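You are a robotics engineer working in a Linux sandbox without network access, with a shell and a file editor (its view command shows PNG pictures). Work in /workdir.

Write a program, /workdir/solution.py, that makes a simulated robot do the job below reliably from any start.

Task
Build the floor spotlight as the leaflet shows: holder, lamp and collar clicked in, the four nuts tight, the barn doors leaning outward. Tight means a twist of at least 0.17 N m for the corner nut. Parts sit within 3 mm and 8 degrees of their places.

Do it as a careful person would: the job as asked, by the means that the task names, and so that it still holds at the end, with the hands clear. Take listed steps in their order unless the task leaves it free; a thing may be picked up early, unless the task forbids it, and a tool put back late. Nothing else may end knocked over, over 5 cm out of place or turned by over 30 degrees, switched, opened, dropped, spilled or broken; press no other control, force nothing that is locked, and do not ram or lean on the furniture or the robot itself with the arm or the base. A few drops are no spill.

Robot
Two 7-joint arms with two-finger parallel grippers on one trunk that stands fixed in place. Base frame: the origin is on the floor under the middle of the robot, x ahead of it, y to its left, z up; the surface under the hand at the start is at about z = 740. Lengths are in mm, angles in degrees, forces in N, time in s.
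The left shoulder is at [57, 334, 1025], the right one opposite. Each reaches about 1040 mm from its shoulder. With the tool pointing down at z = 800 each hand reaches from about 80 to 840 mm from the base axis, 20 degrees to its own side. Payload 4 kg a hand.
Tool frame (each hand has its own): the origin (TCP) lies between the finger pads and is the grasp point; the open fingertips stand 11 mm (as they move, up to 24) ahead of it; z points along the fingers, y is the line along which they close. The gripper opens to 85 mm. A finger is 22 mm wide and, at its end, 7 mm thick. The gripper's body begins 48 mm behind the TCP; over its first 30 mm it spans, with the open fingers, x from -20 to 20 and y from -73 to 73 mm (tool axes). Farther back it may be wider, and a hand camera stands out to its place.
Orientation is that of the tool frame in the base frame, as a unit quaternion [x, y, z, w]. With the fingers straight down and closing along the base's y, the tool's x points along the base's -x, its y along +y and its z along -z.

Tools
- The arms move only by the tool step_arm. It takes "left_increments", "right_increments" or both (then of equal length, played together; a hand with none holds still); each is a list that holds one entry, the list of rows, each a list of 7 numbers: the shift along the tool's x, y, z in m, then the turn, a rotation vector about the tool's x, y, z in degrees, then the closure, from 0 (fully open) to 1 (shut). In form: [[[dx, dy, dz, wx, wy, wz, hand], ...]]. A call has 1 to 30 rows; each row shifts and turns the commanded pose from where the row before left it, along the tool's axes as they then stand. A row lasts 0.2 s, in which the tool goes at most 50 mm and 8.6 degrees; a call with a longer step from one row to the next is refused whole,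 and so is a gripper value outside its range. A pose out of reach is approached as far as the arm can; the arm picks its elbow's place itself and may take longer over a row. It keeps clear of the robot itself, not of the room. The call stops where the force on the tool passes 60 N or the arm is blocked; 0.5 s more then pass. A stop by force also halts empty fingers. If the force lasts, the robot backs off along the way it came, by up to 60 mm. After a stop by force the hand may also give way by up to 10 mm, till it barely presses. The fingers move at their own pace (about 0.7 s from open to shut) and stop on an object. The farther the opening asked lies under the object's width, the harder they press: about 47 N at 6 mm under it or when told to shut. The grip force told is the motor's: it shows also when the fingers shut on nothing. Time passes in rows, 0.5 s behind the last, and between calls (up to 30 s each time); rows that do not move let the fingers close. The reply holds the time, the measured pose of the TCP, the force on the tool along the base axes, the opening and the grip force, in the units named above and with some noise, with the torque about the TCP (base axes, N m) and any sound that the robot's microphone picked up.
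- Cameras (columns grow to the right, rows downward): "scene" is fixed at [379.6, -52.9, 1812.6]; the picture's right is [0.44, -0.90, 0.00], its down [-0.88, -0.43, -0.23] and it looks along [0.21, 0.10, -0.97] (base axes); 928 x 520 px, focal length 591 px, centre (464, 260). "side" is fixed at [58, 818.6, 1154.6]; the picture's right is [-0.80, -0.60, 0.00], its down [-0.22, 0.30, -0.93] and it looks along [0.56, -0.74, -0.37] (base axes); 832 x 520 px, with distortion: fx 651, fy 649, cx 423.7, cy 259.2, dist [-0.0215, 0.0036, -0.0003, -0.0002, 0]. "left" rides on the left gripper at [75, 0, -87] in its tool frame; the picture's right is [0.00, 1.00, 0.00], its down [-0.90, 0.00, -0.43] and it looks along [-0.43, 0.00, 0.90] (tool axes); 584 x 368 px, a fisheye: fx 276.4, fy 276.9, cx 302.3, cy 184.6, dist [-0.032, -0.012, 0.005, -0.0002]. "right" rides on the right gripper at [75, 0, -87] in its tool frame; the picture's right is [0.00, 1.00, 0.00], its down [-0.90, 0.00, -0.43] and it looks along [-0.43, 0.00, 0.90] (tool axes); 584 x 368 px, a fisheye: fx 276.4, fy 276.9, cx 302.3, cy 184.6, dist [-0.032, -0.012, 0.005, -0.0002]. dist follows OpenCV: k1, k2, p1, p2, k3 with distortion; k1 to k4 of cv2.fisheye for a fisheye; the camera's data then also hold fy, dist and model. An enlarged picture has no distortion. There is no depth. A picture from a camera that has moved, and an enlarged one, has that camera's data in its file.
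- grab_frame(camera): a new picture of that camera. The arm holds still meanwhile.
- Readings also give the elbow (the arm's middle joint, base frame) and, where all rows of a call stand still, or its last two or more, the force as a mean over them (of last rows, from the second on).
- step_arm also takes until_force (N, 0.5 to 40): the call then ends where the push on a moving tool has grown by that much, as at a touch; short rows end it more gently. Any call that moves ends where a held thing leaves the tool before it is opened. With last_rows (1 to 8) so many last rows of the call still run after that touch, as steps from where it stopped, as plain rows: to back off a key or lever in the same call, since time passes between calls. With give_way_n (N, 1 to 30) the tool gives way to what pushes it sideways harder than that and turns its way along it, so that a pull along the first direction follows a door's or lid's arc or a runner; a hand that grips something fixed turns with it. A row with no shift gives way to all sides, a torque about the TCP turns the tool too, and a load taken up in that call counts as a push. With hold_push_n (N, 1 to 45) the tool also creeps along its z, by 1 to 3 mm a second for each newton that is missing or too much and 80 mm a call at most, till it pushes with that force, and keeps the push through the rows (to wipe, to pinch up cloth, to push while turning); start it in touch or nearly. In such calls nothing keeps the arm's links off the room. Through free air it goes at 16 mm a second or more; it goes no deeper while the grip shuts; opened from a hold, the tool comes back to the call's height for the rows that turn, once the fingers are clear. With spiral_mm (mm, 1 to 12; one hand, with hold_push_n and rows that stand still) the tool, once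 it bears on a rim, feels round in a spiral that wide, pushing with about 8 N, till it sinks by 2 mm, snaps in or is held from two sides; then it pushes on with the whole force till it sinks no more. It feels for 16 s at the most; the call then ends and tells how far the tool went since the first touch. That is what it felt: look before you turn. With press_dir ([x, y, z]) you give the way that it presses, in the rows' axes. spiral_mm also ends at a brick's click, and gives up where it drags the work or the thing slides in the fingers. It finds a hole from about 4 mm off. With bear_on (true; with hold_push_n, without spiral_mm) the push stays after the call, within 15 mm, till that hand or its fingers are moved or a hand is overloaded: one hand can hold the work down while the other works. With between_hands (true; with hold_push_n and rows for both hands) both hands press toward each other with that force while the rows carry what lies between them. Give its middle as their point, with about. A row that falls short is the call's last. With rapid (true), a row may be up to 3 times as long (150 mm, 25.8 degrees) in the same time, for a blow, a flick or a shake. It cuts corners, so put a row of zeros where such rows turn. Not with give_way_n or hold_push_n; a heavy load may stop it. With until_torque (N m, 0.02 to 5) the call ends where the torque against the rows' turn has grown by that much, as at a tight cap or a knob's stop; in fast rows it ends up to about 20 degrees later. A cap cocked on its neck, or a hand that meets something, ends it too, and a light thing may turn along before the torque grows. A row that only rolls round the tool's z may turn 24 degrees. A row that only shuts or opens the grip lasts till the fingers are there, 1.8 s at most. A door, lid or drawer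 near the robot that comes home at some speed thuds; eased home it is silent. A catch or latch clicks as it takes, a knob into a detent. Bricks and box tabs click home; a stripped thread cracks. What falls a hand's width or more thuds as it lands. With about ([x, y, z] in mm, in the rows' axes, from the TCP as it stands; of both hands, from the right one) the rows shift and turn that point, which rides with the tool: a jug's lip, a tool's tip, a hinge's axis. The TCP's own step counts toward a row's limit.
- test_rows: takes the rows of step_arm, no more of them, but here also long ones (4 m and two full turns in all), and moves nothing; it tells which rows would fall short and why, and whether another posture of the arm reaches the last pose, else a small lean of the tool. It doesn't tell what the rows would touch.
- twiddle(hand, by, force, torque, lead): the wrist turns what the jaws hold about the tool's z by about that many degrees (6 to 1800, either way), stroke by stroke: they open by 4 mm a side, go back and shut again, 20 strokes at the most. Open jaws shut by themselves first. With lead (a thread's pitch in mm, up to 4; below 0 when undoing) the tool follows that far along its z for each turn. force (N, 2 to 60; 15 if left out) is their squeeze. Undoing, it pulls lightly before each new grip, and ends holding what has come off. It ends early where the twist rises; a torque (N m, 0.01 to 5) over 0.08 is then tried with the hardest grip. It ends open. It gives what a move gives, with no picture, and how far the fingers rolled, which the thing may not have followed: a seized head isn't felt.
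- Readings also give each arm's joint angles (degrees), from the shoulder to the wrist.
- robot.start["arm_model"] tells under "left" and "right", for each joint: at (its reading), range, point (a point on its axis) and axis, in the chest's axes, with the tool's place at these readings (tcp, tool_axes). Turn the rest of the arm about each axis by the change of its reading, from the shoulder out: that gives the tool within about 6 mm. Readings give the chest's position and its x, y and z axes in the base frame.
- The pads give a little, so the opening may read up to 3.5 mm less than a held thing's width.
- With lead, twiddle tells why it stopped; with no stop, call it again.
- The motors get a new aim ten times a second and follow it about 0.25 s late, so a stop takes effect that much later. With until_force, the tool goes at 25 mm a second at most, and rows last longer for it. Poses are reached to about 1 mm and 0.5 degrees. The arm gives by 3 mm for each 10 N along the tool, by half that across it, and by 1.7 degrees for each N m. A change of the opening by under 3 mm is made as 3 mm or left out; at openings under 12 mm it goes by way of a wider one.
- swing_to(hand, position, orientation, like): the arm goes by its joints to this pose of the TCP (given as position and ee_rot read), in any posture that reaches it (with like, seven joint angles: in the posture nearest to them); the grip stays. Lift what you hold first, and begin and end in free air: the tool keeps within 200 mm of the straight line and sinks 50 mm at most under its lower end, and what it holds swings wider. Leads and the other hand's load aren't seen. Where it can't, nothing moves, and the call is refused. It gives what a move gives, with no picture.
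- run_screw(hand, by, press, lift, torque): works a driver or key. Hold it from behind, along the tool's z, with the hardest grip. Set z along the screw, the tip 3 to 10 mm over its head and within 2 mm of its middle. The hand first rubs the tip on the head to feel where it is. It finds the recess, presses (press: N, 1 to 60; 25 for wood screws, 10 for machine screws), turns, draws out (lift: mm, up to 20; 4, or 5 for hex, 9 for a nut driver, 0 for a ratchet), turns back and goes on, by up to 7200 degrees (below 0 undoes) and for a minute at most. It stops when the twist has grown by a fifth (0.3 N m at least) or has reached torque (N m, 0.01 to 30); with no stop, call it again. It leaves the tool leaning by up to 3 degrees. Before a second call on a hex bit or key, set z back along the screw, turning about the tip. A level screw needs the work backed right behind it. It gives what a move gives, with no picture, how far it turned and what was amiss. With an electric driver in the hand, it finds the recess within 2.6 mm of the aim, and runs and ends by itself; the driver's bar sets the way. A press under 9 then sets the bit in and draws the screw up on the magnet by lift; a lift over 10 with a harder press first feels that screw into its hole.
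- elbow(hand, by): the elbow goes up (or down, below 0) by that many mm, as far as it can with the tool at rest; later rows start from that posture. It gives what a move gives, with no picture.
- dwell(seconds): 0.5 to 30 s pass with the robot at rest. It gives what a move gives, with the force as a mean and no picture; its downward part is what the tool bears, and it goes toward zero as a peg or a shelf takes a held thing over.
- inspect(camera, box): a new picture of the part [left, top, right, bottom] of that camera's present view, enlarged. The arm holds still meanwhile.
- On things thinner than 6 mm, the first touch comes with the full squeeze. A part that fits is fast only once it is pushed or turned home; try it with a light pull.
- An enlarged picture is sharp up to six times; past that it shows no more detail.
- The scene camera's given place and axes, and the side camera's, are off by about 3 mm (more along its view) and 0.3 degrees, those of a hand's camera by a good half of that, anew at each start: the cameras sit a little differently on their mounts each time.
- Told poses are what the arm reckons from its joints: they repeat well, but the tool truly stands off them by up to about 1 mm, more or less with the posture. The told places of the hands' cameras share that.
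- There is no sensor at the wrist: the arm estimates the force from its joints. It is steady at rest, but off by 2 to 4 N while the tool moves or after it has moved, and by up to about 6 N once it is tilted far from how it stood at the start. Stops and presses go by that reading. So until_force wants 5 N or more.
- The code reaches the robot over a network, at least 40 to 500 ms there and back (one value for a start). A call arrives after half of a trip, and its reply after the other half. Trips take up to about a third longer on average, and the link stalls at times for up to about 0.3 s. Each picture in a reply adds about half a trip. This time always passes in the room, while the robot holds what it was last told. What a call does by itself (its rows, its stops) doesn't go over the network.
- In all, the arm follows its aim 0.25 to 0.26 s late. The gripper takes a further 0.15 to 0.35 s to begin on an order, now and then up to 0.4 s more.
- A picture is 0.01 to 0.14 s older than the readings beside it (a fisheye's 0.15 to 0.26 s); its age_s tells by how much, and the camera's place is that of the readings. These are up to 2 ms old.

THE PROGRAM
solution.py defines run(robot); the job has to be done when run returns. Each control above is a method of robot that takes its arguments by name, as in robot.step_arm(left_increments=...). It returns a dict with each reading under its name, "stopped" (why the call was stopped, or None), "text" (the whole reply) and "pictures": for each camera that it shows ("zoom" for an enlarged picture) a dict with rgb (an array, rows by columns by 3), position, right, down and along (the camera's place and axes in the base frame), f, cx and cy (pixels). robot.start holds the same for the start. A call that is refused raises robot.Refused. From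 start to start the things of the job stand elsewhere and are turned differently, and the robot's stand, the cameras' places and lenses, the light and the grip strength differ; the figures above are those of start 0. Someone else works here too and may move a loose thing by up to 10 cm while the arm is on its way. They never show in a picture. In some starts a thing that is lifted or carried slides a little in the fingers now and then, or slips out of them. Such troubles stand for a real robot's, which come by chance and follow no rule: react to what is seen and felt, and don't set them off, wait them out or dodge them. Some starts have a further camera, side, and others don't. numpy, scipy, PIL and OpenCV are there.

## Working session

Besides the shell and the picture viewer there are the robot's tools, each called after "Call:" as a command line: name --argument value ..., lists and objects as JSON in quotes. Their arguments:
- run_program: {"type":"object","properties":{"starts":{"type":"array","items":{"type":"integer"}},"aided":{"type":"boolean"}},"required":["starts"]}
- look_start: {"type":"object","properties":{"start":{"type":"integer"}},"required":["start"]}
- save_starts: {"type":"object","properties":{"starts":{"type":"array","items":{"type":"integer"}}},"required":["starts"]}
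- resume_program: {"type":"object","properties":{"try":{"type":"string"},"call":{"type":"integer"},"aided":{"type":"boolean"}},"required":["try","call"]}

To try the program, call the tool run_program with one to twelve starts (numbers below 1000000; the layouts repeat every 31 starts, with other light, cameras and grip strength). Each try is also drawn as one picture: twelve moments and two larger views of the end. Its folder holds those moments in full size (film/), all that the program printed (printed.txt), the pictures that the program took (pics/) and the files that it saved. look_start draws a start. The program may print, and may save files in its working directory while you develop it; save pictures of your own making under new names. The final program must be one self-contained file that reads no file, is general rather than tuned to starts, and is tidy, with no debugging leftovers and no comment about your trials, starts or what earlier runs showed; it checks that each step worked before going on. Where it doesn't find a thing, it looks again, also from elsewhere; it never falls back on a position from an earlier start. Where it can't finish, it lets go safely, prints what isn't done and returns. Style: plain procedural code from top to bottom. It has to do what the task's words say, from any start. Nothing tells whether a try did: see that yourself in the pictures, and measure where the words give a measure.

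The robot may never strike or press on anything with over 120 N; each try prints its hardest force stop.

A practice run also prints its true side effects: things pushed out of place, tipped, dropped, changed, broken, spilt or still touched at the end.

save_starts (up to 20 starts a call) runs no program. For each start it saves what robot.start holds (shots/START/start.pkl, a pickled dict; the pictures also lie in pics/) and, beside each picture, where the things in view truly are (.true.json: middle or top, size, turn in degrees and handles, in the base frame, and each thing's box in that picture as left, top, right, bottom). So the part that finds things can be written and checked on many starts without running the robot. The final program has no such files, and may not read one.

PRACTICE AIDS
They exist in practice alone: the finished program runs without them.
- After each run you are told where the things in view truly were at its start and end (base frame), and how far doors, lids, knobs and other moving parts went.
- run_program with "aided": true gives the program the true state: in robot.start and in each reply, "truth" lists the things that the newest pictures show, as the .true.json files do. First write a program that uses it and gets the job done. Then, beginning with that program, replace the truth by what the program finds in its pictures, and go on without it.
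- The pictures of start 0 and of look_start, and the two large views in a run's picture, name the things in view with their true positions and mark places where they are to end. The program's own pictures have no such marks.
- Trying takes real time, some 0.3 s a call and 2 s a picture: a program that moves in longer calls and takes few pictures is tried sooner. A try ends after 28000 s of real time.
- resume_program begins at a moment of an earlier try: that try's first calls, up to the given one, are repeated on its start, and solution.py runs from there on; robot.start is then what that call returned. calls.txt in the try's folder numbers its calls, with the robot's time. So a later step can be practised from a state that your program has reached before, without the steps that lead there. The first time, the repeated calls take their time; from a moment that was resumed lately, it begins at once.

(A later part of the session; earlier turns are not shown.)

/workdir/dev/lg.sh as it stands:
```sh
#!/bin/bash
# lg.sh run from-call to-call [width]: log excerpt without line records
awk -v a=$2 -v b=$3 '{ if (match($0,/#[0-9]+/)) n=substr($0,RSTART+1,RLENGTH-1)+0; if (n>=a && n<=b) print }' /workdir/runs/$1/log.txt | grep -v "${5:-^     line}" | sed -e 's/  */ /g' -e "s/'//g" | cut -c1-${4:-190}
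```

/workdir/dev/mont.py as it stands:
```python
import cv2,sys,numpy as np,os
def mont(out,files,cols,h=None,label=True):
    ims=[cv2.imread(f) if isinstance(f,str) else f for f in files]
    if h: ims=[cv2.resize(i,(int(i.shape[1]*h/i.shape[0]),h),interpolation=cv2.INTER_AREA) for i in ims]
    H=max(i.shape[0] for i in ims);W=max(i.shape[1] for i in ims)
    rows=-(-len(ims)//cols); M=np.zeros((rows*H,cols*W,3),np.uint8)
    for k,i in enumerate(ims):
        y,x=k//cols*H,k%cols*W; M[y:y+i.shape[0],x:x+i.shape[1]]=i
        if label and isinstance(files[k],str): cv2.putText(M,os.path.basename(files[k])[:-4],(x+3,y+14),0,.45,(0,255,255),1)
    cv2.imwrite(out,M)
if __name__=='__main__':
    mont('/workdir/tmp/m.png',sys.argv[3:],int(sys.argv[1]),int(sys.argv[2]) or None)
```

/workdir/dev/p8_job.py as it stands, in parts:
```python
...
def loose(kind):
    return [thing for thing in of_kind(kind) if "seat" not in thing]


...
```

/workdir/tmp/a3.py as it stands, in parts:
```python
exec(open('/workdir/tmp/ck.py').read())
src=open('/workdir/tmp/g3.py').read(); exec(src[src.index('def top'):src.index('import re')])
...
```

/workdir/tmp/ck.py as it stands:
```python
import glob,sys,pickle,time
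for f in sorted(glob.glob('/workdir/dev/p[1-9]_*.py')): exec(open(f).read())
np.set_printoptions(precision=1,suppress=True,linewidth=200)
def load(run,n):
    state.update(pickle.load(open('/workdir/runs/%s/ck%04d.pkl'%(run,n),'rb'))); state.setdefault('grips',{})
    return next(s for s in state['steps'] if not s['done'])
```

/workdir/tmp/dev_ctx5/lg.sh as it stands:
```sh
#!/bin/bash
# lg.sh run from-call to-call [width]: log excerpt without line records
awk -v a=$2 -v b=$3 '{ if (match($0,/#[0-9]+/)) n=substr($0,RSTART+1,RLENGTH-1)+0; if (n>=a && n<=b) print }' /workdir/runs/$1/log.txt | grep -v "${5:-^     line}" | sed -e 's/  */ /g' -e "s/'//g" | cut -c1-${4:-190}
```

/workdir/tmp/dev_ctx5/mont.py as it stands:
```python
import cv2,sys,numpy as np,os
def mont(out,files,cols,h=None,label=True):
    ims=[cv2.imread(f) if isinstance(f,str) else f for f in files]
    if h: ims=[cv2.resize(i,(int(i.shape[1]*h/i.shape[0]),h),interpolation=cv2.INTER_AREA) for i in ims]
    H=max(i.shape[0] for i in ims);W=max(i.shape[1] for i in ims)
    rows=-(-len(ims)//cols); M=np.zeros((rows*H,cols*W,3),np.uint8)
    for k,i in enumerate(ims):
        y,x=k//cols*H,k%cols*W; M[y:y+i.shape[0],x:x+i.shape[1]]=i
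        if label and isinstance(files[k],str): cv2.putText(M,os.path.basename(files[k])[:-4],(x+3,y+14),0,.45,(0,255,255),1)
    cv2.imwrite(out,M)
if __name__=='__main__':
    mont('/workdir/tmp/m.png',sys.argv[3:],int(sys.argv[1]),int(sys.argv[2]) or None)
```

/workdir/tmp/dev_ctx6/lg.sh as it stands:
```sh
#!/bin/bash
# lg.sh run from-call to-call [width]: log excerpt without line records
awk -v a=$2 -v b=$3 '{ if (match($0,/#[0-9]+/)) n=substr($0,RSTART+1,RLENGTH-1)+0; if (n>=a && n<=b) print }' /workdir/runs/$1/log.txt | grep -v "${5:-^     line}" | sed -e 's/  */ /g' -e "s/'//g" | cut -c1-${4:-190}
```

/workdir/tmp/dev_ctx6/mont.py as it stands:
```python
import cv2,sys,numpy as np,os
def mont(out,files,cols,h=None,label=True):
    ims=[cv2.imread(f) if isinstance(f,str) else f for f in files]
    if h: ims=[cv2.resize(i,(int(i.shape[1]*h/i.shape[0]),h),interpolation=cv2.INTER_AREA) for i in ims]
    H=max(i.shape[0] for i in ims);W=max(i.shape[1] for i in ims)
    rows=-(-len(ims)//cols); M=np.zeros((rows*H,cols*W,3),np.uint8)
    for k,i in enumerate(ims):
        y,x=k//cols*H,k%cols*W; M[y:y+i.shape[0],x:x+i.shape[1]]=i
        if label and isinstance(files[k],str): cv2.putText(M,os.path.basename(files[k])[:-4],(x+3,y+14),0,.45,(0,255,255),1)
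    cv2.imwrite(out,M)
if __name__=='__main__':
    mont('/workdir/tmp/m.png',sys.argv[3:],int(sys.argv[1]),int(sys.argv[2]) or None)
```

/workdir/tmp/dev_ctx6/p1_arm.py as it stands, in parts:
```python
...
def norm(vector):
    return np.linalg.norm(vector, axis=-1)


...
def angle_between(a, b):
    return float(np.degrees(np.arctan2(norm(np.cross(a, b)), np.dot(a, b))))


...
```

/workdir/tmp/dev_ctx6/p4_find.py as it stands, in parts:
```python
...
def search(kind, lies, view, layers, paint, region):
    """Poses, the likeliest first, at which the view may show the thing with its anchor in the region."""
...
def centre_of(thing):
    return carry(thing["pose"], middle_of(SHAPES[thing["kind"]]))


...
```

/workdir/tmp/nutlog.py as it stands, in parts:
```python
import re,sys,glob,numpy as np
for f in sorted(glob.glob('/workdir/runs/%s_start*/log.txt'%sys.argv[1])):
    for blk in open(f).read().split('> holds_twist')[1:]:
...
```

```bash
cd /workdir && dev/lg.sh 030_start13 364 400 200 "NOTHING" | head -60; echo; cat runs/030_start19/printed.txt; grep -n "!!" runs/030_start19/log.txt | head -3
```

```text
STEP 5 louvred panel #364
STEP 6 plain panel #364
 plan 1.8 first:left lean8 w3 gap25 gc0.7 last:left lean8 w3 gap14 gc0.7 0.8s
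 line right err [0.0 0.1 0.2] [-0.2 -0.1 -0.0]
 travel right [197.0 -706.0 960.0] ways 1 lack 0 err [0.0 0.1 0.2] [-0.2 -0.1 -0.0] q3 -5 11s
 travel left [595.3 457.0 932.3] ways 1 lack 0 err [-0.6 0.4 0.2] [-0.1 -0.1 0.1] q3 31 7s
 > refine #371 t570 real815
 locate plain panel 0.87 at [600.2 437.7 786.2] moved [-0.0 -0.0 -0.0] [-0.1 0.3 0.3] o0373_091.jpg 0.0s
 truth off [0.8 0.3 -0.2] tilt 0 mine 0 yaw -77.0 mine 102
STEP 6 plain panel #373
 plan -1.2 first:left lean8 w3 gap25 gc0.7 last:left lean8 w3 gap14 gc0.7 0.6s
 > pick_up #373 t571 real817
 travel left [598.0 447.8 862.9] ways 1 lack 0 err [-0.3 0.2 -0.3] [0.1 -0.2 -0.1] q3 29 1s
 locate plain panel 0.91 at [600.4 437.7 786.2] moved [0.2 0.0 -0.0] [-0.0 0.1 -0.0] o0377_092.jpg 0.0s
 truth off [0.6 0.3 -0.2] tilt 0 mine 0 yaw -77.0 mine 102
 line left err [0.1 -0.4 0.3] [0.4 0.1 -0.2]
 #379 t578 step_arm {until_force: 8} [599.4 443.8 832.8] F [-2.3 0.5 -0.3] w 12.4 
 line left err [0.3 -0.0 -0.4] [-0.2 0.4 -0.1]
 shut left 2.8 F [-2.2 -0.5 -0.8]
 #381 t581 step_arm {} [599.1 443.4 873.2] F [-1.7 -2.3 -1.0] w 0.0 stopped in row 5 (left hand): the held thing left the tool; the commanded pose is now the measured one
 line left err [-0.2 -0.3 -0.3] [0.1 -0.0 0.1]
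 !! pick_up the plain panel has slipped
 > recover #381 t581 real829
 shut left 0.0 F [-1.3 -2.3 -0.9]
 !! recover the plain panel is not where it was
 > recover #383 t584 real832
STEP 6 plain panel #384
 > study #384 t587 real834
 travel left [542.9 492.9 998.0] ways 1 lack 0 err [0.4 -0.1 0.1] [-0.1 0.1 -0.1] q3 6 4s
 travel left [568.5 364.8 998.0] ways 1 lack 0 err [0.0 0.3 0.5] [0.2 -0.1 0.4] q3 14 2s
STEP 6 plain panel #391
 plan 1.8 first:left lean8 w3 gap25 gc0.7 last:left lean8 w3 gap14 gc0.7 0.3s
 travel left [514.3 440.0 931.8] ways 1 lack 0 err [0.2 0.5 0.1] [-0.1 0.1 -0.1] q3 27 4s
 > refine #393 t606 real856
 locate plain panel 0.89 at [518.3 420.1 785.8] moved [-1.1 -0.2 -0.0] [-0.1 0.3 0.4] o0395_093.jpg 0.0s
 truth off [0.7 -0.1 0.2] tilt 0 mine 0 yaw -77.0 mine 102
STEP 6 plain panel #395
 plan -1.2 first:left lean8 w3 gap25 gc0.7 last:left lean8 w3 gap14 gc0.7 0.4s
 > pick_up #395 t607 real858
 travel left [516.0 430.4 862.5] ways 1 lack 0 err [-0.2 0.6 -0.3] [-0.1 -0.2 -0.2] q3 24 1s
 locate plain panel 0.88 at [518.4 420.2 785.8] moved [0.1 0.0 -0.0] [-0.0 0.1 -0.1] o0399_094.jpg 0.0s
 truth off [0.6 -0.2 0.2] tilt 0 mine 0 yaw -77.0 mine 102
 line left err [-0.5 -0.7 0.1] [0.2 0.1 -0.1]

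plain panel: the plain panel is not where it was
plain panel: the plain panel is not where it was
plain panel: the plain panel is not where it was
plain panel: the plain panel is not where it was
plain panel: the plain panel sits badly in the hand
plain panel: there is no way to take a plain panel to its seat
plain panel: the plain panel is not where it was
calls 562 sim 1098 real 1496 cpu 104 steps 7
441:  !! pick_up the plain panel is not where it was
507:  !! make_sure the plain panel is not where it was
524:  !! make_sure the plain panel is not where it was
```

```bash
cd /workdir && cat dev/p4_find.py
```

```text
# ---------------------------------------------------------------- searching a picture for a shape

def plan_view(pictures, low, high, grain):
    """The pictures of one camera, laid together as if it looked straight down on that part of the table."""
    eye, (width, height) = pictures[0]["pose"][:3, 3], (np.subtract(high, low) / grain).astype(int)
    image = np.zeros((height, width, 3), np.float32)
    onto_table = np.array([[grain, 0, low[0]], [0, -grain, high[1]], [0, 0, TABLE], [0, 0, 1]])
    for picture in pictures:
        lens = np.array([[picture["f"], 0, picture["centre"][0]], [0, picture["f"], picture["centre"][1]], [0, 0, 1]])
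        blurred = cv2.GaussianBlur(picture["image"], (0, 0), 0.3 * grain * picture["f"] / (eye[2] - TABLE))
        cv2.warpPerspective(blurred, lens @ inv(picture["pose"])[:3] @ onto_table, (width, height), image,
                            cv2.WARP_INVERSE_MAP | cv2.INTER_LINEAR, cv2.BORDER_TRANSPARENT)
    return {"image": image, "pose": shift(*eye) @ turn_x(180), "f": (eye[2] - TABLE) / grain, "grain": grain,
            "centre": np.array([eye[0] - low[0], high[1] - eye[1]]) / grain}


def at_height(view, pixel, height):
    ray = view["pose"][:3, :3] @ np.append((pixel - view["centre"]) / view["f"], 1)
    return view["pose"][:3, 3] + ray * (height - view["pose"][2, 3]) / ray[2]


def tints_of(view):
    """Brightness, red over blue and red over green, as logarithms and measured against the table around."""
    image, stride = view["image"] + 4, int(15 / view["grain"])
    small = image[stride // 2::stride, stride // 2::stride].copy()
    small = small[tuple(ndimage.distance_transform_edt(small.max(2) < 5, return_distances=False, return_indices=True))]
    table = cv2.blur(ndimage.percentile_filter(small, 75, size=(23, 23, 1)), (5, 5))
    red, green, blue = np.moveaxis(np.log(image / cv2.resize(table, image.shape[1::-1])), 2, 0)
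    return (red + green + blue) / 3, red - blue, red - green


def likeness(tints, colour):
    return np.max([np.prod([np.clip(1 - np.maximum(low - tint, tint - high) / soft, 0, 1)
                            for tint, (low, high), soft in zip(tints, ranges, (0.15, 0.06, 0.05))], 0) for ranges in colour], 0)


def edge_layers(image):
    """How much of an edge there is at each pixel, for each of eight directions."""
    logs = np.log(image + 25)
    dx, dy = cv2.Sobel(logs, -1, 1, 0, scale=1 / 8), cv2.Sobel(logs, -1, 0, 1, scale=1 / 8)
    doubled = np.dstack([(dx * dx - dy * dy).sum(2), 2 * (dx * dy).sum(2)])
    power = norm(doubled)
    return [np.clip(doubled @ np.float32((np.cos(angle), np.sin(angle))) / (power + 1e-9), 0, 1) ** 2 * power / (power + 0.05 ** 2)
            for angle in np.arange(8) * np.pi / 4]


def stacked(layers, paint, spread):
    layers = np.array([cv2.blur(cv2.dilate(layer, np.ones((spread, spread))), (3, 3)) for layer in layers])
    return np.vstack([*(layers - 0.6 * layers.mean(0)) * 1.2, paint])


def visible_paint(shape, pose, view):
    return shape["paint"][~hidden(carry(inv(pose), view["pose"][:3, 3]), shape["paint"], shape)]


def scores_at(shape, pose, view, stack, offsets, aspects):
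    """How well the view shows the shape at the pose, shifted across the view by each of the offsets (pixels).
    aspects remembers which points show from which side."""
    seen = inv(view["pose"]) @ pose
    side = tuple(np.round(unit(seen[:3, 3] @ seen[:3, :3]) * 7))
    if side not in aspects:
        chosen, paint = visible_edges(shape, pose, view, most=130), visible_paint(shape, pose, view)
        edges = shape["points"][chosen]
        aspects[side] = len(edges), np.vstack([edges + shape["tangents"][chosen], edges, paint, shape["anchor"]])
    count, points = aspects[side]
    if count < 8 or len(points) < 2 * count + 2:
        return np.zeros(len(offsets))
    local = np.float32(carry(seen, points))
    pixels = local[:, :2] / local[:, 2:] * np.float32(view["f"]) + np.float32(view["centre"])
    along, pixels, scale = pixels[:count] - pixels[count:2 * count], pixels[count:], local[-1, 2] / local[count:, 2]
    size = cv2.contourArea(cv2.convexHull(pixels)) ** 0.25
    pixels[:count, 1] += np.round(np.arctan2(along[:, 0], -along[:, 1]) * 8 / np.pi) % 8 * len(view["image"])
    pixels[count:, 1] += 8 * len(view["image"])
    columns, rows = (offsets[:, (axis, 2)] @ np.array([scale, pixels[:, axis]]) for axis in (0, 1))
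    weights = np.float32(np.repeat((0.65 / count, 0.35 / (len(pixels) - count)), (count, len(pixels) - count)))
    return (cv2.remap(stack, columns, rows, cv2.INTER_NEAREST) @ weights - 0.3) * size


def slack_of(kind):
    return float(np.clip(radius_of(SHAPES[kind]) / 16, 1.5, 5))


def search(kind, lies, view, layers, paint, region):
    """Poses, the likeliest first, at which the view may show the thing with its anchor in the region."""
    shape, stride = SHAPES[kind], round(slack_of(kind) / view["grain"])
    stack, found = stacked(layers, paint, stride | 1), []
    count, labels = cv2.connectedComponents(np.uint8(region[::stride, ::stride]))
    for label in range(1, count):
        spots = np.argwhere(labels == label)[:, ::-1] * stride
        cells = (spots - spots.min(0)) // min(250 / view["grain"], 170 * stride) @ (1, 100)
        for cell in np.unique(cells):
            here, aspects = spots[cells == cell], {}
            middle = here.mean(0)
            offsets = np.float32(np.c_[here - middle, np.ones(len(here))])
            for lie in lies:
                anchor = carry(lie, shape["anchor"])
                scores = scores_at(shape, shift(*at_height(view, middle, anchor[2]) - anchor) @ lie, view, stack, offsets, aspects)
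                found += [(scores[index], here[index], anchor, lie) for index in np.argsort(-scores)[:1 + 150 // len(lies)]]
    return [shift(*at_height(view, best, anchor[2]) - anchor) @ lie
            for score, best, anchor, lie in sorted(found, key=lambda item: -item[0])[:600] if score > 0]


def resting(kind, frame, lift=0.0):
    return shift(z=TABLE + lift - carry(frame, SHAPES[kind]["points"])[:, 2].min()) @ frame


def usual_lies(kind):
    step = np.degrees(1.6 * slack_of(kind) / radius_of(SHAPES[kind]))
    return [resting(kind, turn_z(yaw) @ lie, KINDS[kind]["lift"])
            for lie in KINDS[kind]["lies"] for yaw in np.arange(0, KINDS[kind]["yaws"] + 1e-3, step)]


def any_lies(kind):
    index = np.arange(9 if KINDS[kind]["round"] else 100) + 0.5
    slopes = np.degrees(np.arccos(1 - 2 * index / len(index)))
    return [resting(kind, turn_z(yaw) @ turn_x(slope) @ turn_z(137.5 * spin), 3)
            for spin, slope in zip(index, slopes) for yaw in range(0, 360, 12)]


def apart(kind, first, second):
    """The farthest that a point of the thing lies from where any of its like would lie at the other pose."""
    points = SHAPES[kind]["points"][::7] * ((0, 0, 1) if KINDS[kind]["round"] else 1)
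    return min(norm(carry(first @ same, points) - carry(second, points)).max() for same in symmetries(kind))


def symmetries(kind):
    return [turn_z(360 * index / KINDS[kind]["fold"]) for index in range(KINDS[kind]["fold"])]


def silhouette(shape, pose, view):
    mask = np.zeros(view["image"].shape[:2], np.uint8)
    for triangle in project(view, carry(pose, shape["triangles"])):
        cv2.fillConvexPoly(mask, np.int32(triangle.round()), 1)
    return cv2.dilate(mask, np.ones((3, 3))) > 0


def showing(pictures, kind, pose):
    points = carry(pose, SHAPES[kind]["points"][::9])
    return [picture for picture in pictures
            if (np.abs(project(picture, points) / picture["image"].shape[1::-1] - 0.5) < 0.5).all(1).any()]


def solids(near, reach, without=()):
    """Shape and pose of the known things about a point."""
    return [(SHAPES[thing["kind"]], thing["pose"]) for thing in state["things"]
            if not any(thing is other for other in without)
            and norm(centre_of(thing) - near) < reach + radius_of(SHAPES[thing["kind"]])]


def centre_of(thing):
    return carry(thing["pose"], middle_of(SHAPES[thing["kind"]]))


def rating(kind, pose, score, view, paint):
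    spots = project(view, carry(pose, visible_paint(SHAPES[kind], pose, view)))
    if len(spots) < 3:
        return 0.0
    narrow = min(cv2.minAreaRect(np.float32(spots))[1]) * view["grain"]
    return score * np.sqrt(sample(paint, spots[None]).mean() * (min(1, narrow / 16) if kind == "leaf" else 1))


def distinct(kind, poses, most):
    kept = []
    for pose in poses:
        if len(kept) < most and all(apart(kind, pose, other) > min(5 * slack_of(kind), 12) for other in kept):
            kept.append(pose)
    return kept


def blobs(paint, slack, most):
    """The thickest patches of a colour, somewhat widened."""
    count, labels = cv2.connectedComponents(cv2.dilate(np.uint8(cv2.blur(paint, (3, 3)) > 0.5), np.ones((int(2 * slack) | 1,) * 2)))
    weights = np.bincount(labels.ravel(), cv2.distanceTransform(np.uint8(paint > 0.5), cv2.DIST_L2, 3).ravel() ** 2)[1:]
    return np.isin(labels, np.argsort(-weights)[:most] + 1)


def table_of(view, tints):
    """The outline of the bare, bright surface that lies before the robot."""
    (left, top), (right, bottom) = project(view, [(450, 500, TABLE), (850, -200, TABLE)]).astype(int)
    green = view["image"][..., 1]
    bare = (likeness(tints, BARE) > 0.5) & (green > 0.6 * np.percentile(green[top:bottom, left:right], 70))
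    labels = cv2.connectedComponents(cv2.erode(np.uint8(bare), np.ones((3, 3))))[1]
    table = labels == np.bincount(labels[top:bottom, left:right].ravel(), minlength=2)[1:].argmax() + 1
    return cv2.convexHull(cv2.findNonZero(np.uint8(table)))[:, 0]


def covered(thing, view, tints):
    """The pixels that a known thing accounts for. Parts may lie on the bare wooden things."""
    mask = silhouette(SHAPES[thing["kind"]], thing["pose"], view)
    if KINDS[thing["kind"]]["colour"] is WOOD:
        mask &= (likeness(tints, WOOD) > 0.3) & (tints[1] < 4.3 * tints[2])
    return mask


def of_kind(kind):
    return [thing for thing in state["things"] if thing["kind"] == kind]


def stocked_rack(pose, view, tints):
    """The rack and the panels in its slots; the two bluest are the plain ones."""
    poses = [pose @ shift(0, slot, 6) for slot in SLOTS]
    top = [(x, y, z) for x in range(-30, 31, 5) for y in (-1, 0, 1) for z in (70, 78)]
    order = np.argsort([sample(tints[2], project(view, carry(panel, top))[None]).mean() for panel in poses])
    return [{"kind": "panel rack", "pose": pose}] + [
        {"kind": "plain panel" if rank < 2 else "louvred panel", "pose": poses[index]} for rank, index in enumerate(order)]


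def candidates(kind, poses, pictures, second, usual):
    """The poses fitted to the pictures, with their scores. A second picture, from elsewhere,
    also tells height and tilt, and which way up the thing is."""
    shape, slack, fitted = SHAPES[kind], slack_of(kind), []
    play = (5, 5, 5 if KINDS[kind]["lift"] else 0.5, 0.5, 0.5, 5) if usual else (5, 5, 8 if second else 2, 8, 8, 8)
    if second and usual and kind not in FLAT:
        poses = poses + [pose @ shift(z=2 * middle_of(shape)[2]) @ turn_y(180) for pose in poses[:4]]
    for pose in poses:
        blockers = solids(pose[:3, 3], radius_of(shape)) if usual or not second else []
        pose, score = fit(shape, pose, showing(pictures, kind, pose), play, blockers, (slack, slack / 2, 0.5))
        if second:
            blockers = solids(pose[:3, 3], radius_of(shape))
            if usual:
                fitted.append(fit(shape, pose, pictures + second, play, blockers, (0.5,)))
            pose = fit(shape, pose, pictures + second, (5, 5, 10, 12, 12, 12), (), (2.5, 1.5, 1))[0]
            pose, score = fit(shape, pose, pictures + second, (2, 2, 2, 4, 4, 4), blockers, (0.7, 0.4))
            score -= 0.03
        fitted.append((pose, score))
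    return [item for item in fitted if all(kind != other or norm(item[0][:3, 3] - place) > 25 for other, place in state["refuted"])]


def find_missing(pictures, second, view, tints, free, usual, least):
    """Adds what the free part of the view shows of the things not known: as they are apt to lie, or lying any way."""
    layers = edge_layers(view["image"])
    for thing in state["things"]:
        free = free & ~covered(thing, view, tints)
    for kind, facts in KINDS.items():
        wanted = facts["count"] - len(of_kind("panel rack" if kind == "stocked rack" else kind))
        if wanted <= 0 or least and not facts["loose"] or kind == "chassis" and not usual:
            continue
        paint = likeness(tints, facts["colour"]) * free
        region = blobs(paint, slack_of(kind), 4 * wanted + 6 if usual else wanted + 1)
        poses = search(kind, usual_lies(kind) if usual else any_lies(kind), view, layers, paint, region)
        fitted = candidates(kind, distinct(kind, poses, (6 + 5 * wanted) * (1 if usual else 3)), pictures, second, usual)
        for _ in range(wanted if fitted else 0):
            ratings = [rating(kind, pose, score, view, paint) for pose, score in fitted]
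            if max(ratings) < (least or facts["least"]):
                break
            pose = fitted[np.argmax(ratings)][0]
            new = stocked_rack(pose, view, tints) if kind == "stocked rack" else [{"kind": kind, "pose": pose, "unsure": bool(least)}]
            state["things"] += new
            for thing in new:
                free = free & ~covered(thing, view, tints)
            paint = paint * free


def within(outline, view, margin=0):
    """The pixels that show the inside of an outline on the table, widened by the margin, but not the leaflet's shadow."""
    pixels = np.int32(project(view, np.c_[outline, np.full(len(outline), TABLE)]))
    mask = cv2.fillConvexPoly(np.zeros(view["image"].shape[:2], np.uint8), pixels, 1)
    mask = cv2.dilate(mask, np.ones((int(2 * margin / view["grain"]) | 1,) * 2)) * (view["image"].max(2) > 0)
    for leaflet in of_kind("leaflet"):
        shadow = np.int32(project(view, carry(leaflet["pose"], [(-8, -220, 0), (-8, 220, 0), (900, 320, 0), (900, -320, 0)])))
        cv2.fillConvexPoly(mask, shadow, 0)
    return mask > 0


def missing():
    return [kind for kind, facts in KINDS.items() if facts["loose"] and len(of_kind(kind)) < facts["count"]]


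def read_table(pictures, view):
    """Seeks what is missing in ever less usual places and poses."""
    tints = tints_of(view)
    if "table" not in state:
        state["table"] = np.float32([at_height(view, pixel, TABLE)[:2] for pixel in table_of(view, tints)])
    for margin, usual, least in ((0, True, None), (0, False, 0.5), (50, True, 0.45)):
        if missing() or not least:
            find_missing(pictures, [], view, tints, within(state["table"], view, margin), usual, least)


def read_close_up(pictures, views):
    """Seeks what is missing in two pictures of one place, taking what is clear before what is doubtful."""
    for usual, least in ((True, 0.62), (False, 0.53), (True, 0.4)):
        for picture, second, view in zip(pictures, pictures[::-1], views):
            if missing():
                find_missing([picture], [second], view, tints_of(view), within(state["table"], view, 50), usual, least)
```

```bash
cd /workdir && sed -n 425,445p runs/030_start19/log.txt | cut -c1-200; echo ...; sed -n '495,$p' runs/030_start19/log.txt | grep -v "^     line" | sed -e 's/  */ /g' | cut -c1-170 | tail -62; grep -n "inspect" runs/030_start13/calls.txt | awk -F: '$1>380 && $1<470' | head -20; ls runs/030_start13/pics | grep png | sort -n | awk -F_ '$1>400 && $1<500' | tr '\n' ' '; cat tmp/sv.py
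```

```text
        truth off [1.1 -0.3 2.1] tilt 0 mine 1 yaw -91.0 mine -91
STEP 5 louvred panel #337
STEP 6 plain panel #337
  plan 1.8 first:right lean8 w3 gap25 gc0.7 last:right lean8 w3 gap14 gc0.7  0.8s
   travel left [197.0 706.0 960.0] ways 2 lack 0 err [0.1 0.3 -1.3] [-0.2 0.0 -0.4] q3 7 10s
     line right err [0.2 -0.7 -2.5] [0.0 -0.1 -0.0]
   travel right [619.2 97.5 930.8] ways 2 lack 3 err [0.2 -0.7 -2.5] [0.0 -0.1 -0.0] q3 -38 8s
  > refine #343 t673 real973
   locate plain panel 0.74 at [620.0 117.2 784.8] moved [0.0 -0.0 0.0] [0.0 0.0 -0.1] o0345_089.jpg 0.0s
        truth off [2.0 -1.2 1.2] tilt 2 mine 0 yaw -91.0 mine 89
STEP 6 plain panel #345
  plan -1.2 first:right lean8 w3 gap25 gc0.7 last:right lean8 w3 gap14 gc0.7  0.9s
  > pick_up #345 t675 real976
   travel right [619.6 106.9 861.5] ways 1 lack 0 err [-0.1 0.3 1.1] [0.0 0.1 0.1] q3 -37 2s
   locate plain panel 0.32 at [619.9 117.2 784.8] moved [-0.1 0.0 -0.0] [0.0 -0.0 -0.4] o0349_090.jpg 0.0s
        truth off [2.1 -1.2 1.2] tilt 2 mine 0 yaw -91.0 mine -92
  !! pick_up the plain panel is not where it was
  > recover #349 t681 real981
STEP 6 plain panel #350
  > study #350 t684 real983
     line right err [0.8 -0.4 1.2] [-0.1 0.3 -0.0]
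...
 travel left [559.4 66.9 998.0] ways 1 lack 0 err [0.1 0.4 0.1] [0.3 -0.0 0.1] q3 0 3s
STEP 7 plain panel #481
 > seek #481 t936 real1309
 > survey #481 t936 real1309
 travel left [197.0 706.0 960.0] ways 1 lack 0 err [-0.5 0.0 1.0] [0.1 0.1 0.0] q3 28 11s
 > study #492 t948 real1332
 travel left [544.5 453.9 998.0] ways 1 lack 0 err [1.2 0.8 -0.2] [0.1 -0.0 -0.0] q3 1 4s
 travel left [560.1 324.2 998.0] ways 1 lack 0 err [0.6 0.7 0.4] [-0.2 -0.1 0.2] q3 8 3s
 > study #499 t967 real1345
 travel left [746.5 455.6 998.0] ways 1 lack 0 err [0.3 -0.3 0.0] [0.2 -0.2 -0.1] q3 -4 3s
 travel left [757.9 325.5 998.0] ways 1 lack 0 err [-0.2 0.8 -0.4] [-0.0 0.3 -0.1] q3 11 4s
 > study #506 t979 real1356
 travel left [862.3 450.7 966.9] ways 1 lack 0 err [-0.4 -0.5 -0.9] [0.2 0.1 0.1] q3 -9 3s
 travel left [871.3 320.3 966.9] ways 1 lack 0 err [-0.2 -0.4 0.2] [-0.1 -0.0 -0.1] q3 16 3s
 > study #513 t990 real1367
 travel left [569.4 269.0 998.0] ways 1 lack 0 err [0.1 0.0 0.9] [0.3 0.1 -0.1] q3 -8 3s
 travel left [537.4 142.3 998.0] ways 1 lack 0 err [-0.1 1.1 -0.7] [0.0 -0.1 -0.1] q3 1 4s
STEP 7 plain panel #520
 plan 4.6 first:left lean57 w3 gap7 gc0.9 last:left lean30 w3 gap5 gc0.9 0.2s
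 travel left [625.7 253.2 851.2] ways 1 lack 0 err [0.3 0.4 -0.1] [-0.1 0.2 0.3] q3 -3 5s
 > refine #522 t1012 real1388
 locate plain panel 0.85 at [622.1 115.9 782.5] moved [-0.1 0.0 0.0] [0.0 0.4 0.0] o0524_102.jpg 0.0s
 truth off [-0.1 0.1 3.5] tilt 2 mine 87 yaw -91.0 mine 122
STEP 7 plain panel #524
 plan 1.6 first:left lean57 w3 gap7 gc0.9 last:left lean30 w3 gap5 gc0.9 0.2s
 > pick_up #524 t1013 real1391
 travel left [624.1 194.4 813.4] ways 1 lack 0 err [-0.5 -0.8 -0.2] [-0.3 -0.1 0.2] q3 -5 2s
 locate plain panel 0.90 at [621.9 115.9 782.5] moved [-0.2 0.0 0.0] [0.0 0.0 0.0] o0528_103.jpg 0.0s
 truth off [0.1 0.1 3.5] tilt 2 mine 87 yaw -91.0 mine -57
 #530 t1023 step_arm {'until_force': 8} [623.5 168.9 797.2] F [0.9 -2.7 -1.4] w 13.6 
 shut left 2.9 F [-0.3 -3.6 -1.7]
STEP 7 plain panel #532
 plan 0.0 last:left lean30 w3 gap4 gc0.9 0.0s
 > put_home #532 t1026 real1402
 travel left [671.2 -120.3 983.3] ways 8 lack 3 err [0.2 1.0 0.1] [-0.0 0.1 0.1] q3 12 6s
 > call_witness #533 t1032 real1412
 travel right [599.6 -264.4 959.4] ways 1 lack 0 err [-0.2 -0.2 0.5] [-0.2 -0.1 -0.0] q3 -66 7s
 locate chassis 0.76 at [683.5 -74.3 805.9] moved [-0.2 0.9 0.6] [0.0 -0.1 0.0] o0538_104.jpg 0.2s
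 locate chassis 0.74 at [683.4 -74.6 806.0] moved [-0.1 -0.2 0.1] [0.0 -0.0 -0.0] o0540_105.jpg 0.1s
 travel right [683.3 -273.4 1001.7] ways 1 lack 0 err [0.1 -0.5 -0.8] [0.2 0.2 -0.1] q3 -58 4s
 locate chassis 0.79 at [683.5 -75.9 805.4] moved [0.1 -1.4 -0.6] [-0.0 0.0 -0.1] o0543_106.jpg 0.1s
 locate chassis 0.49 at [685.8 -75.1 805.5] moved [2.4 -0.6 -0.5] [0.0 -0.0 -0.0] o0545_107.jpg 0.1s
 locate plain panel 0.45 at [680.8 -121.6 933.0] moved [-2.4 -2.2 3.2] [-4.3 3.2 0.4] o0545_108.jpg 0.2s
 truth off [-0.8 2.6 -3.0] tilt 87 mine 5 yaw 176.0 mine 180
 !! put_home the plain panel sits badly in the hand
 > recover #546 t1053 real1447
STEP 7 plain panel #547
 plan inf 0.8s
 > put_aside #547 t1056 real1452
 > set_down #547 t1056 real1452
 travel left [624.6 165.0 840.4] ways 8 lack 0 err [0.4 -0.2 -1.3] [-0.0 -0.2 -0.0] q3 -6 7s
 #549 t1065 step_arm {'until_force': 6} [625.5 165.0 824.7] F [1.1 -2.8 -1.0] w 2.9 stopped in row 6 (left hand): the force on the tool changed by as much as was asked; t
 > recover #551 t1068 real1469
STEP 7 plain panel #552
 > make_sure #552 t1071 real1471
 > study #552 t1071 real1471
 travel right [197.0 -706.0 960.0] ways 1 lack 0 err [0.3 -0.2 0.6] [-0.0 0.2 0.1] q3 -12 5s
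 travel left [609.1 167.4 922.0] ways 1 lack 0 err [0.5 0.7 0.7] [0.0 0.1 0.2] q3 -13 5s
 travel left [578.0 86.0 922.0] ways 1 lack 0 err [0.1 1.2 0.3] [-0.4 0.1 0.0] q3 5 2s
 !! make_sure the plain panel is not where it was
 > recover #561 t1090 real1490
STEP 7 plain panel #562
388:388 593.4 s inspect
391:391 596.4 s inspect
395:395 607.1 s inspect
399:399 611.3 s inspect
408:408 628.4 s inspect
410:410 629.7 s inspect
413:413 633.4 s inspect
415:415 634.7 s inspect
424:424 649.7 s inspect
426:426 651.0 s inspect
431:431 663.6 s inspect
432:432 663.8 s inspect
433:433 663.9 s inspect
434:434 664.0 s inspect
435:435 664.1 s inspect
436:436 664.2 s inspect
437:437 664.3 s inspect
438:438 664.4 s inspect
439:439 664.5 s inspect
443:443 673.2 s inspect
406_zoom.png 408_zoom.png 418_zoom.png 422_zoom.png 434_zoom.png 437_zoom.png 441_zoom.png 445_zoom.png 455_zoom.png 457_zoom.png 460_zoom.png 462_zoom.png 471_zoom.png 473_zoom.png 479_zoom.png 480_zoom.png 481_zoom.png 482_zoom.png 483_zoom.png 484_zoom.png 485_zoom.png 486_zoom.png 487_zoom.png 491_zoom.png 494_zoom.png 499_zoom.png import glob,json,cv2,pickle,numpy as np
def rundir(i): return glob.glob(f'/workdir/runs/01[012]_start{i}')[0]
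def load(f):
    d=json.load(open(f[:-4]+'.json')); d['rgb']=cv2.imread(f)[...,::-1].copy(); return d
def survey_data(i):
    r=rundir(i); fs=sorted(glob.glob(r+'/pics/*.png')); k=max(j for j,f in enumerate(fs) if f.endswith('_scene.png'))
    return fs[k],fs[k+1:k+10],fs[k+10:],pickle.load(open(r+'/truth.pkl','rb'))
def pic(run,n):
    calls=[int(l.split()[0]) for l in open(f'/workdir/runs/{run}/calls.txt') if 'inspect' in l]
    fs=sorted(glob.glob(f'/workdir/runs/{run}/pics/*_zoom.png'),key=lambda f:int(f.split('/')[-1].split('_')[0]))
    return load(fs[calls.index(n)-len(calls)])
```

```bash
cd /workdir && python3 dev/mont.py 3 480 runs/030_start19/o0345_089.jpg runs/030_start19/o0349_090.jpg runs/030_start19/o0524_102.jpg runs/030_start13/pics/434_zoom.png runs/030_start13/pics/491_zoom.png runs/030_start13/pics/494_zoom.png
```

```text
(no output)
```

View /workdir/tmp/m.png

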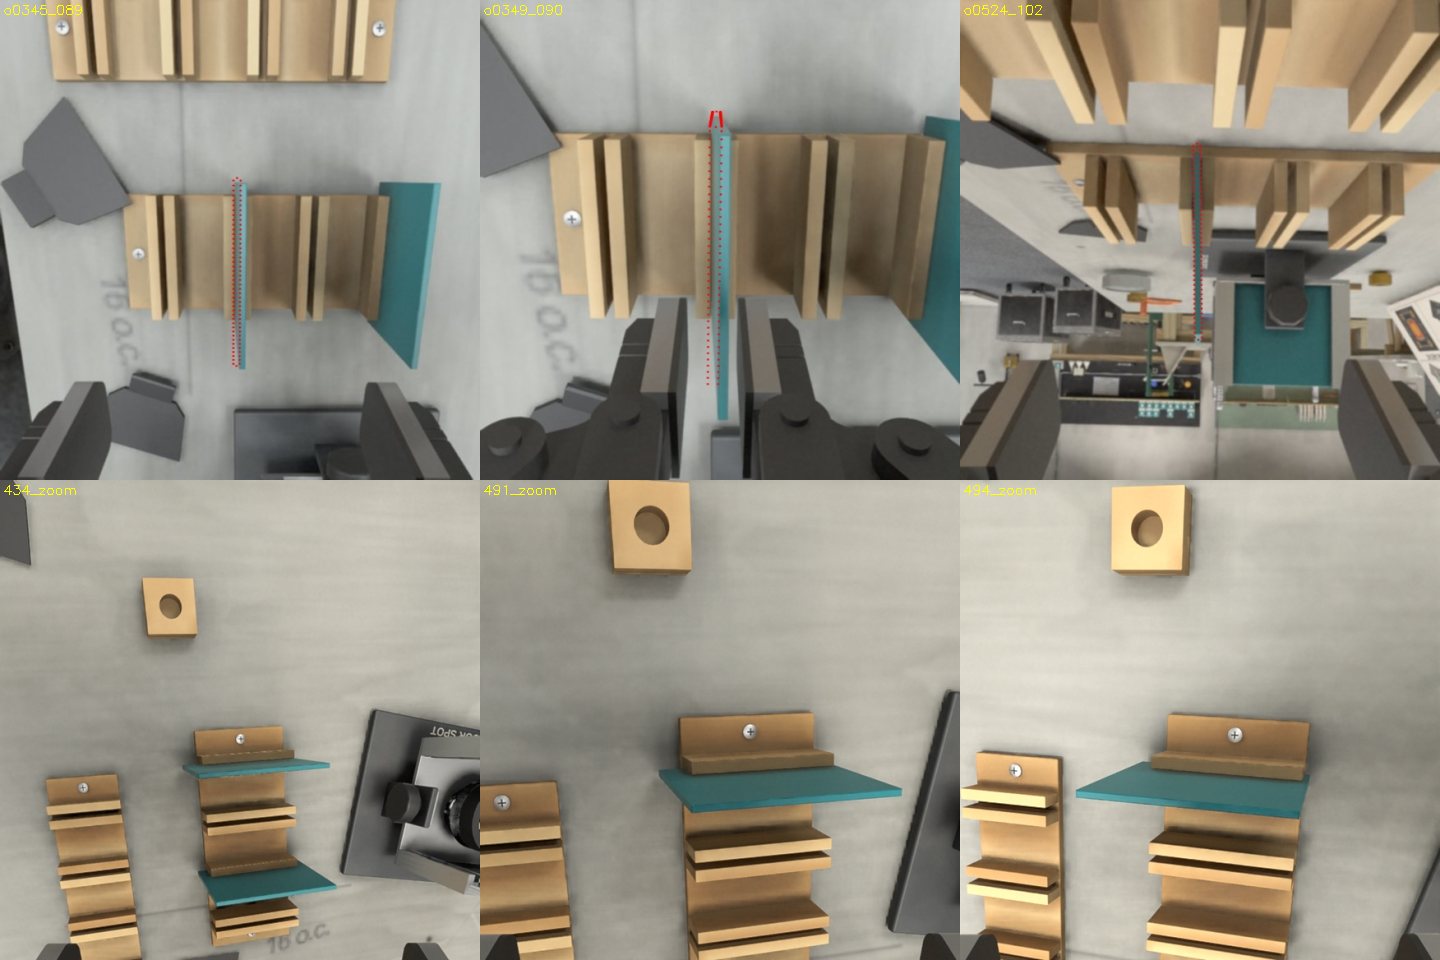

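```bash
cd /workdir && grep -H "left the tool" runs/02[5-9]*/log.txt runs/030*/log.txt | sed -e 's/  */ /g' -e 's/runs\///' -e 's/\/log.txt://' -e 's/the held thing.*one//' | cut -c1-170; for s in 1 3 17 27; do echo == $s; grep -B9 "could not be gripped" runs/030_start$s/log.txt | grep -v "^     line\|truth off" | sed -e 's/  */ /g' | cut -c1-190; done
```

```text
025_start0 #146 t269 step_arm {} [624.3 107.8 906.0] F [-1.3 0.2 1.3] w 56.8 stopped in row 5 (left hand): 
025_start0 #170 t316 step_arm {} [626.1 108.1 906.0] F [0.0 1.5 1.2] w 53.2 stopped in row 5 (left hand): 
025_start0 #194 t360 step_arm {} [623.1 108.0 907.2] F [-2.4 -0.1 1.8] w 53.6 stopped in row 2 (left hand): 
025_start0 #218 t402 step_arm {} [620.8 107.8 907.2] F [-1.3 0.7 2.4] w 53.2 stopped in row 3 (left hand): 
025_start10 #43 t71 step_arm {} [729.0 -80.9 895.0] F [-0.5 -1.6 -0.8] w 4.8 stopped in row 4 (right hand): 
025_start19 #70 t119 step_arm {} [711.1 -477.3 801.7] F [0.5 2.0 0.4] w 70.4 stopped in row 5 (right hand): 
025_start19 #71 t120 step_arm {} [710.9 -477.2 802.2] F [0.2 2.1 1.2] w 0.0 stopped in row 1 (right hand): 
025_start19 #119 t201 step_arm {} [685.2 -76.2 906.6] F [-1.7 -0.1 4.6] w 52.0 stopped in row 3 (right hand): 
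025_start2 #140 t218 step_arm {} [625.4 67.2 906.9] F [-0.9 0.6 7.4] w 54.8 stopped in row 3 (left hand): 
025_start24 #100 t136 step_arm {} [669.5 -41.3 909.0] F [0.2 1.4 1.9] w 56.4 stopped in row 1 (right hand): 
025_start9 #113 t206 step_arm {} [572.8 193.8 910.0] F [0.5 -1.2 -0.3] w 55.3 stopped in row 4 (left hand): 
026_start0 #250 t407 step_arm {} [623.4 109.0 906.2] F [-1.5 0.2 0.8] w 57.2 stopped in row 3 (left hand): 
026_start19 #40 t69 step_arm {} [697.9 -270.4 814.2] F [0.2 0.4 0.6] w 47.7 stopped in row 5 (right hand): 
026_start19 #138 t237 step_arm {} [684.3 -76.1 921.2] F [1.2 2.2 -1.0] w 55.2 stopped in row 3 (right hand): 
026_start9 #119 t199 step_arm {} [570.9 192.6 907.6] F [1.7 -0.6 -0.6] w 56.3 stopped in row 4 (left hand): 
027_start0 #275 t524 step_arm {'hold_push_n': 18.0} [624.2 109.7 902.0] F [-0.2 1.1 -3.6] w 55.6 heard: snap | stopped in row 3 (left hand): 
027_start8 #134 t213 step_arm {} [719.8 546.8 890.7] F [2.2 -0.2 1.6] w 0.0 heard: thud | stopped in row 12 (left hand): 
030_start0 #907 t1789 step_arm {} [623.6 108.8 906.2] F [-1.9 0.5 -0.4] w 56.8 stopped in row 3 (left hand): 
030_start1 #919 t1502 step_arm {} [542.4 -57.1 906.0] F [2.2 -0.9 3.3] w 55.8 stopped in row 2 (right hand): 
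030_start1 #935 t1525 step_arm {} [552.2 -173.4 966.8] F [1.1 -1.0 0.3] w 0.0 heard: thud | stopped in row 12 (right hand): 
030_start13 #144 t216 step_arm {} [610.9 606.3 762.4] F [-0.6 -0.7 -0.7] w 0.0 stopped in row 1 (left hand): 
030_start13 #381 t581 step_arm {} [599.1 443.4 873.2] F [-1.7 -2.3 -1.0] w 0.0 stopped in row 5 (left hand): 
030_start16 #900 t1652 step_arm {} [435.5 413.6 891.8] F [-1.5 0.1 -1.3] w 19.0 stopped in row 6 (left hand): 
030_start16 #1020 t1818 step_arm {} [424.1 476.1 907.0] F [-1.0 0.8 -0.9] w 56.8 stopped in row 2 (left hand): 
030_start17 #829 t1413 step_arm {} [574.7 16.2 930.4] F [0.9 -0.8 2.0] w 26.8 heard: thud | stopped in row 11 (left hand): 
030_start17 #924 t1555 step_arm {} [629.6 181.8 906.5] F [1.6 0.7 0.9] w 56.8 stopped in row 2 (left hand): 
030_start24 #919 t1671 step_arm {} [667.6 -43.2 907.9] F [-0.1 0.1 5.2] w 53.2 stopped in row 3 (right hand): 
030_start27 #885 t1688 step_arm {} [555.6 142.9 979.6] F [-0.5 0.2 -0.1] w 0.0 heard: thud | stopped in row 12 (right hand): 
030_start27 #981 t1837 step_arm {} [492.9 208.4 907.4] F [0.4 -2.7 -0.8] w 51.8 stopped in row 3 (left hand): 
030_start27 #1250 t2351 step_arm {} [513.4 516.9 769.3] F [0.0 -0.8 1.4] w 0.0 stopped in row 1 (left hand): 
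030_start3 #1260 t2168 step_arm {} [262.3 565.3 768.6] F [-0.5 0.4 1.0] w 0.0 stopped in row 1 (left hand): 
030_start8 #138 t220 step_arm {} [578.9 404.1 783.9] F [1.6 3.8 2.1] w 0.0 stopped in row 1 (left hand): 
== 1
 > pick_up #1128 t1827 real3037
 travel left [829.5 241.3 788.6] ways 1 lack 0 err [0.0 -0.2 0.2] [0.1 0.2 0.0] q3 28 1s
 locate leaf 0.86 at [841.9 238.8 744.5] moved [-0.1 0.2 -0.2] [-0.0 -0.1 0.0] o1132_243.jpg 0.0s
 #1134 t1835 step_arm {'until_force': 8} [837.4 249.0 758.8] F [-3.0 2.1 0.4] w 76.4 
 shut left 0.0 F [-0.8 1.1 9.9]
 !! pick_up the leaf could not be gripped
--
 > pick_up #1149 t1858 real3067
 travel left [825.4 246.1 785.1] ways 1 lack 0 err [0.7 -0.3 -0.1] [0.0 -0.1 0.0] q3 39 1s
 locate leaf 0.80 at [833.9 245.1 744.2] moved [0.1 0.4 -0.1] [0.0 0.0 -0.1] o1153_245.jpg 0.0s
 #1155 t1867 step_arm {'until_force': 8} [833.8 260.7 759.2] F [-2.1 -0.7 0.1] w 75.3 
 shut left 0.0 F [-4.7 1.2 8.3]
 !! pick_up the leaf could not be gripped
--
 > pick_up #1170 t1894 real3106
 travel left [832.3 241.0 784.9] ways 1 lack 0 err [0.3 -0.9 -0.2] [-0.0 -0.0 -0.0] q3 8 1s
 locate leaf 0.82 at [840.6 238.9 744.0] moved [0.1 -0.1 -0.0] [0.1 -0.0 0.2] o1174_247.jpg 0.0s
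 #1176 t1902 step_arm {'until_force': 8} [842.4 255.6 759.7] F [-1.6 1.2 0.9] w 75.3 
 shut left 0.0 F [-4.4 2.3 7.3]
 !! pick_up the leaf could not be gripped
== 3
STEP 9 nut #424
 plan -1.4 first:left lean0 w22 gap25 gc0.5 last:left lean0 w22 gap7 gc0.5 2.7s
 > pick_up #424 t709 real1036
 travel left [679.3 275.9 794.2] ways 1 lack 0 err [-0.0 0.0 0.5] [-0.1 -0.1 0.2] q3 19 1s
 locate nut 0.86 at [679.5 275.8 746.0] moved [0.2 -0.1 -0.0] [-0.0 0.0 -0.0] o0428_120.jpg 0.0s
 #430 t719 step_arm {'until_force': 8} [681.2 275.6 770.2] F [-1.1 0.8 7.9] w 30.8 
 !! pick_up the nut could not be gripped
--
 > pick_up #1190 t2055 real3301
 travel left [304.6 595.1 796.0] ways 1 lack 0 err [-0.1 -0.2 0.2] [-0.1 -0.0 0.2] q3 -4 2s
 locate leaf 0.76 at [285.7 568.5 743.7] moved [0.3 -0.3 -0.0] [-0.0 0.2 -0.2] o1194_262.jpg 0.0s
 #1196 t2064 step_arm {'until_force': 8} [311.3 582.1 769.9] F [0.6 -1.4 2.5] w 16.3 
 shut left 0.0 F [1.2 -0.3 0.1]
 !! pick_up the leaf could not be gripped
--
 > pick_up #1211 t2088 real3331
 travel left [300.9 591.3 795.9] ways 1 lack 0 err [0.7 0.1 -0.1] [0.0 -0.1 -0.1] q3 3 2s
 locate leaf 0.74 at [278.9 567.2 743.5] moved [0.3 -0.4 -0.1] [0.0 0.2 -0.2] o1215_264.jpg 0.0s
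 #1217 t2098 step_arm {'until_force': 8} [305.5 576.6 770.0] F [1.5 -0.8 1.5] w 16.3 
 shut left 0.0 F [0.6 -0.2 0.0]
 !! pick_up the leaf could not be gripped
--
 > pick_up #1232 t2121 real3361
 travel left [264.8 578.4 787.7] ways 1 lack 0 err [-0.6 -0.6 -0.1] [-0.0 0.2 0.1] q3 4 1s
 locate leaf 0.78 at [272.2 567.6 743.7] moved [-0.0 -0.3 -0.2] [0.0 0.1 -0.1] o1236_266.jpg 0.0s
 #1238 t2130 step_arm {'until_force': 8} [262.1 569.0 758.8] F [2.5 -0.7 0.3] w 76.0 
 shut left 0.0 F [2.5 0.5 21.5]
 !! pick_up the leaf could not be gripped
--
 travel left [262.3 574.5 787.5] ways 1 lack 0 err [-0.2 -0.1 0.6] [-0.1 -0.0 -0.1] q3 8 1s
 locate leaf 0.75 at [269.4 569.9 744.1] moved [-0.3 -0.2 -0.2] [0.0 -0.0 -0.0] o1257_268.jpg 0.0s
 #1259 t2166 step_arm {'until_force': 8} [257.6 564.2 758.4] F [0.3 1.2 0.5] w 78.5 
 #1260 t2168 step_arm {} [262.3 565.3 768.6] F [-0.5 0.4 1.0] w 0.0 stopped in row 1 (left hand): the held thing left the tool; the commanded pose is now the measured one
 shut left 0.0 F [-0.5 0.4 1.0]
 !! pick_up the leaf could not be gripped
== 17
 travel left [762.4 500.3 788.0] ways 1 lack 0 err [0.2 -0.3 1.1] [0.2 -0.0 0.2] q3 28 2s
 locate leaf 0.87 at [773.8 505.7 743.8] moved [-0.1 -0.2 -0.3] [0.0 -0.1 0.0] o1125_238.jpg 0.0s
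 #1127 t1920 step_arm {'until_force': 8} [764.4 510.4 759.4] F [1.5 0.3 2.9] w 76.4 
 shut left 0.0 F [2.3 0.0 11.1]
 !! pick_up the leaf could not be gripped
== 27
 > pick_up #1222 t2306 real3592
 travel left [510.0 526.6 799.5] ways 1 lack 0 err [0.6 0.1 0.3] [-0.0 -0.3 0.0] q3 3 1s
 locate leaf 0.84 at [483.9 523.1 751.6] moved [0.3 -0.6 -0.1] [-0.0 -0.0 -0.1] o1226_259.jpg 0.0s
 #1228 t2315 step_arm {'until_force': 8} [508.9 520.8 769.4] F [1.4 -1.1 0.8] w 38.4 
 shut left 0.0 F [1.0 -0.8 0.8]
 !! pick_up the leaf could not be gripped
--
 travel left [514.6 522.4 799.3] ways 1 lack 0 err [-0.2 0.0 0.2] [0.1 0.0 -0.1] q3 11 1s
 locate leaf 0.85 at [485.3 520.7 751.4] moved [0.4 -0.4 -0.1] [-0.0 -0.0 -0.1] o1247_261.jpg 0.0s
 #1249 t2350 step_arm {'until_force': 8} [513.5 516.8 769.1] F [-0.2 -0.8 1.2] w 38.4 
 #1250 t2351 step_arm {} [513.4 516.9 769.3] F [0.0 -0.8 1.4] w 0.0 stopped in row 1 (left hand): the held thing left the tool; the commanded pose is now the measured one
 shut left 0.0 F [0.0 -0.8 1.4]
 !! pick_up the leaf could not be gripped
```

```bash
cd /workdir && export OMP_NUM_THREADS=1 OPENBLAS_NUM_THREADS=1; cat > tmp/a4.py <<'E'
exec(open('/workdir/tmp/ck.py').read())
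import re,os
kind=sys.argv[2]; rows=[]
for d in sorted(glob.glob('/workdir/runs/%s_start*'%sys.argv[1])):
    L=open(d+'/log.txt').read().split('STEP ')
    for b in L[1:]:
        if b.split()[1]==kind and '> pick_up' in b and 'shut' in b:
            n=int(re.search(r'#(\d+)',b).group(1)); load(d.split('/')[-1],n)
            at=np.array(re.search(r'locate %s \S+ at \[([^\]]*)'%kind,b).group(1).split(),float)
            t=min(loose(kind),key=lambda t:norm(centre_of(t)-at))
            m=re.search(r'first:(\w+) lean(\d+) w(\d+) gap(\d+) gc(\S+)',b); s=re.search(r'shut \w+ (\S+) F \[(.*)\]',b); p=re.search(r"8\} \[([^\]]*)\]",b)
            rows.append((int(m.group(3)),round(angle_between(t['pose'][:3,2],Z)),int(m.group(2)),d[-11:].replace('_start','/'),n,'gap'+m.group(4),'gc'+m.group(5),'z%.1f'%at[2],'tcp',p.group(1).split()[2],'->',s.group(1),s.group(2).split()[2],'FAIL' if '!!' in b else ''))
for r in sorted(rows): print('w%d tilt%d lean%d'%r[:3],*r[3:])
E
python3 tmp/a4.py '0[23][05-9]' leaf;  python3 tmp/a4.py '0[23][05-9]' lamp
```

```text
Traceback (most recent call last):
  File "/workdir/tmp/a4.py", line 5, in <module>
    L=open(d+'/log.txt').read().split('STEP ')
      ~~~~^^^^^^^^^^^^^^
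FileNotFoundError: [Errno 2] No such file or directory: '/workdir/runs/020_start0/log.txt'
Traceback (most recent call last):
  File "/workdir/tmp/a4.py", line 5, in <module>
    L=open(d+'/log.txt').read().split('STEP ')
      ~~~~^^^^^^^^^^^^^^
FileNotFoundError: [Errno 2] No such file or directory: '/workdir/runs/020_start0/log.txt'
```

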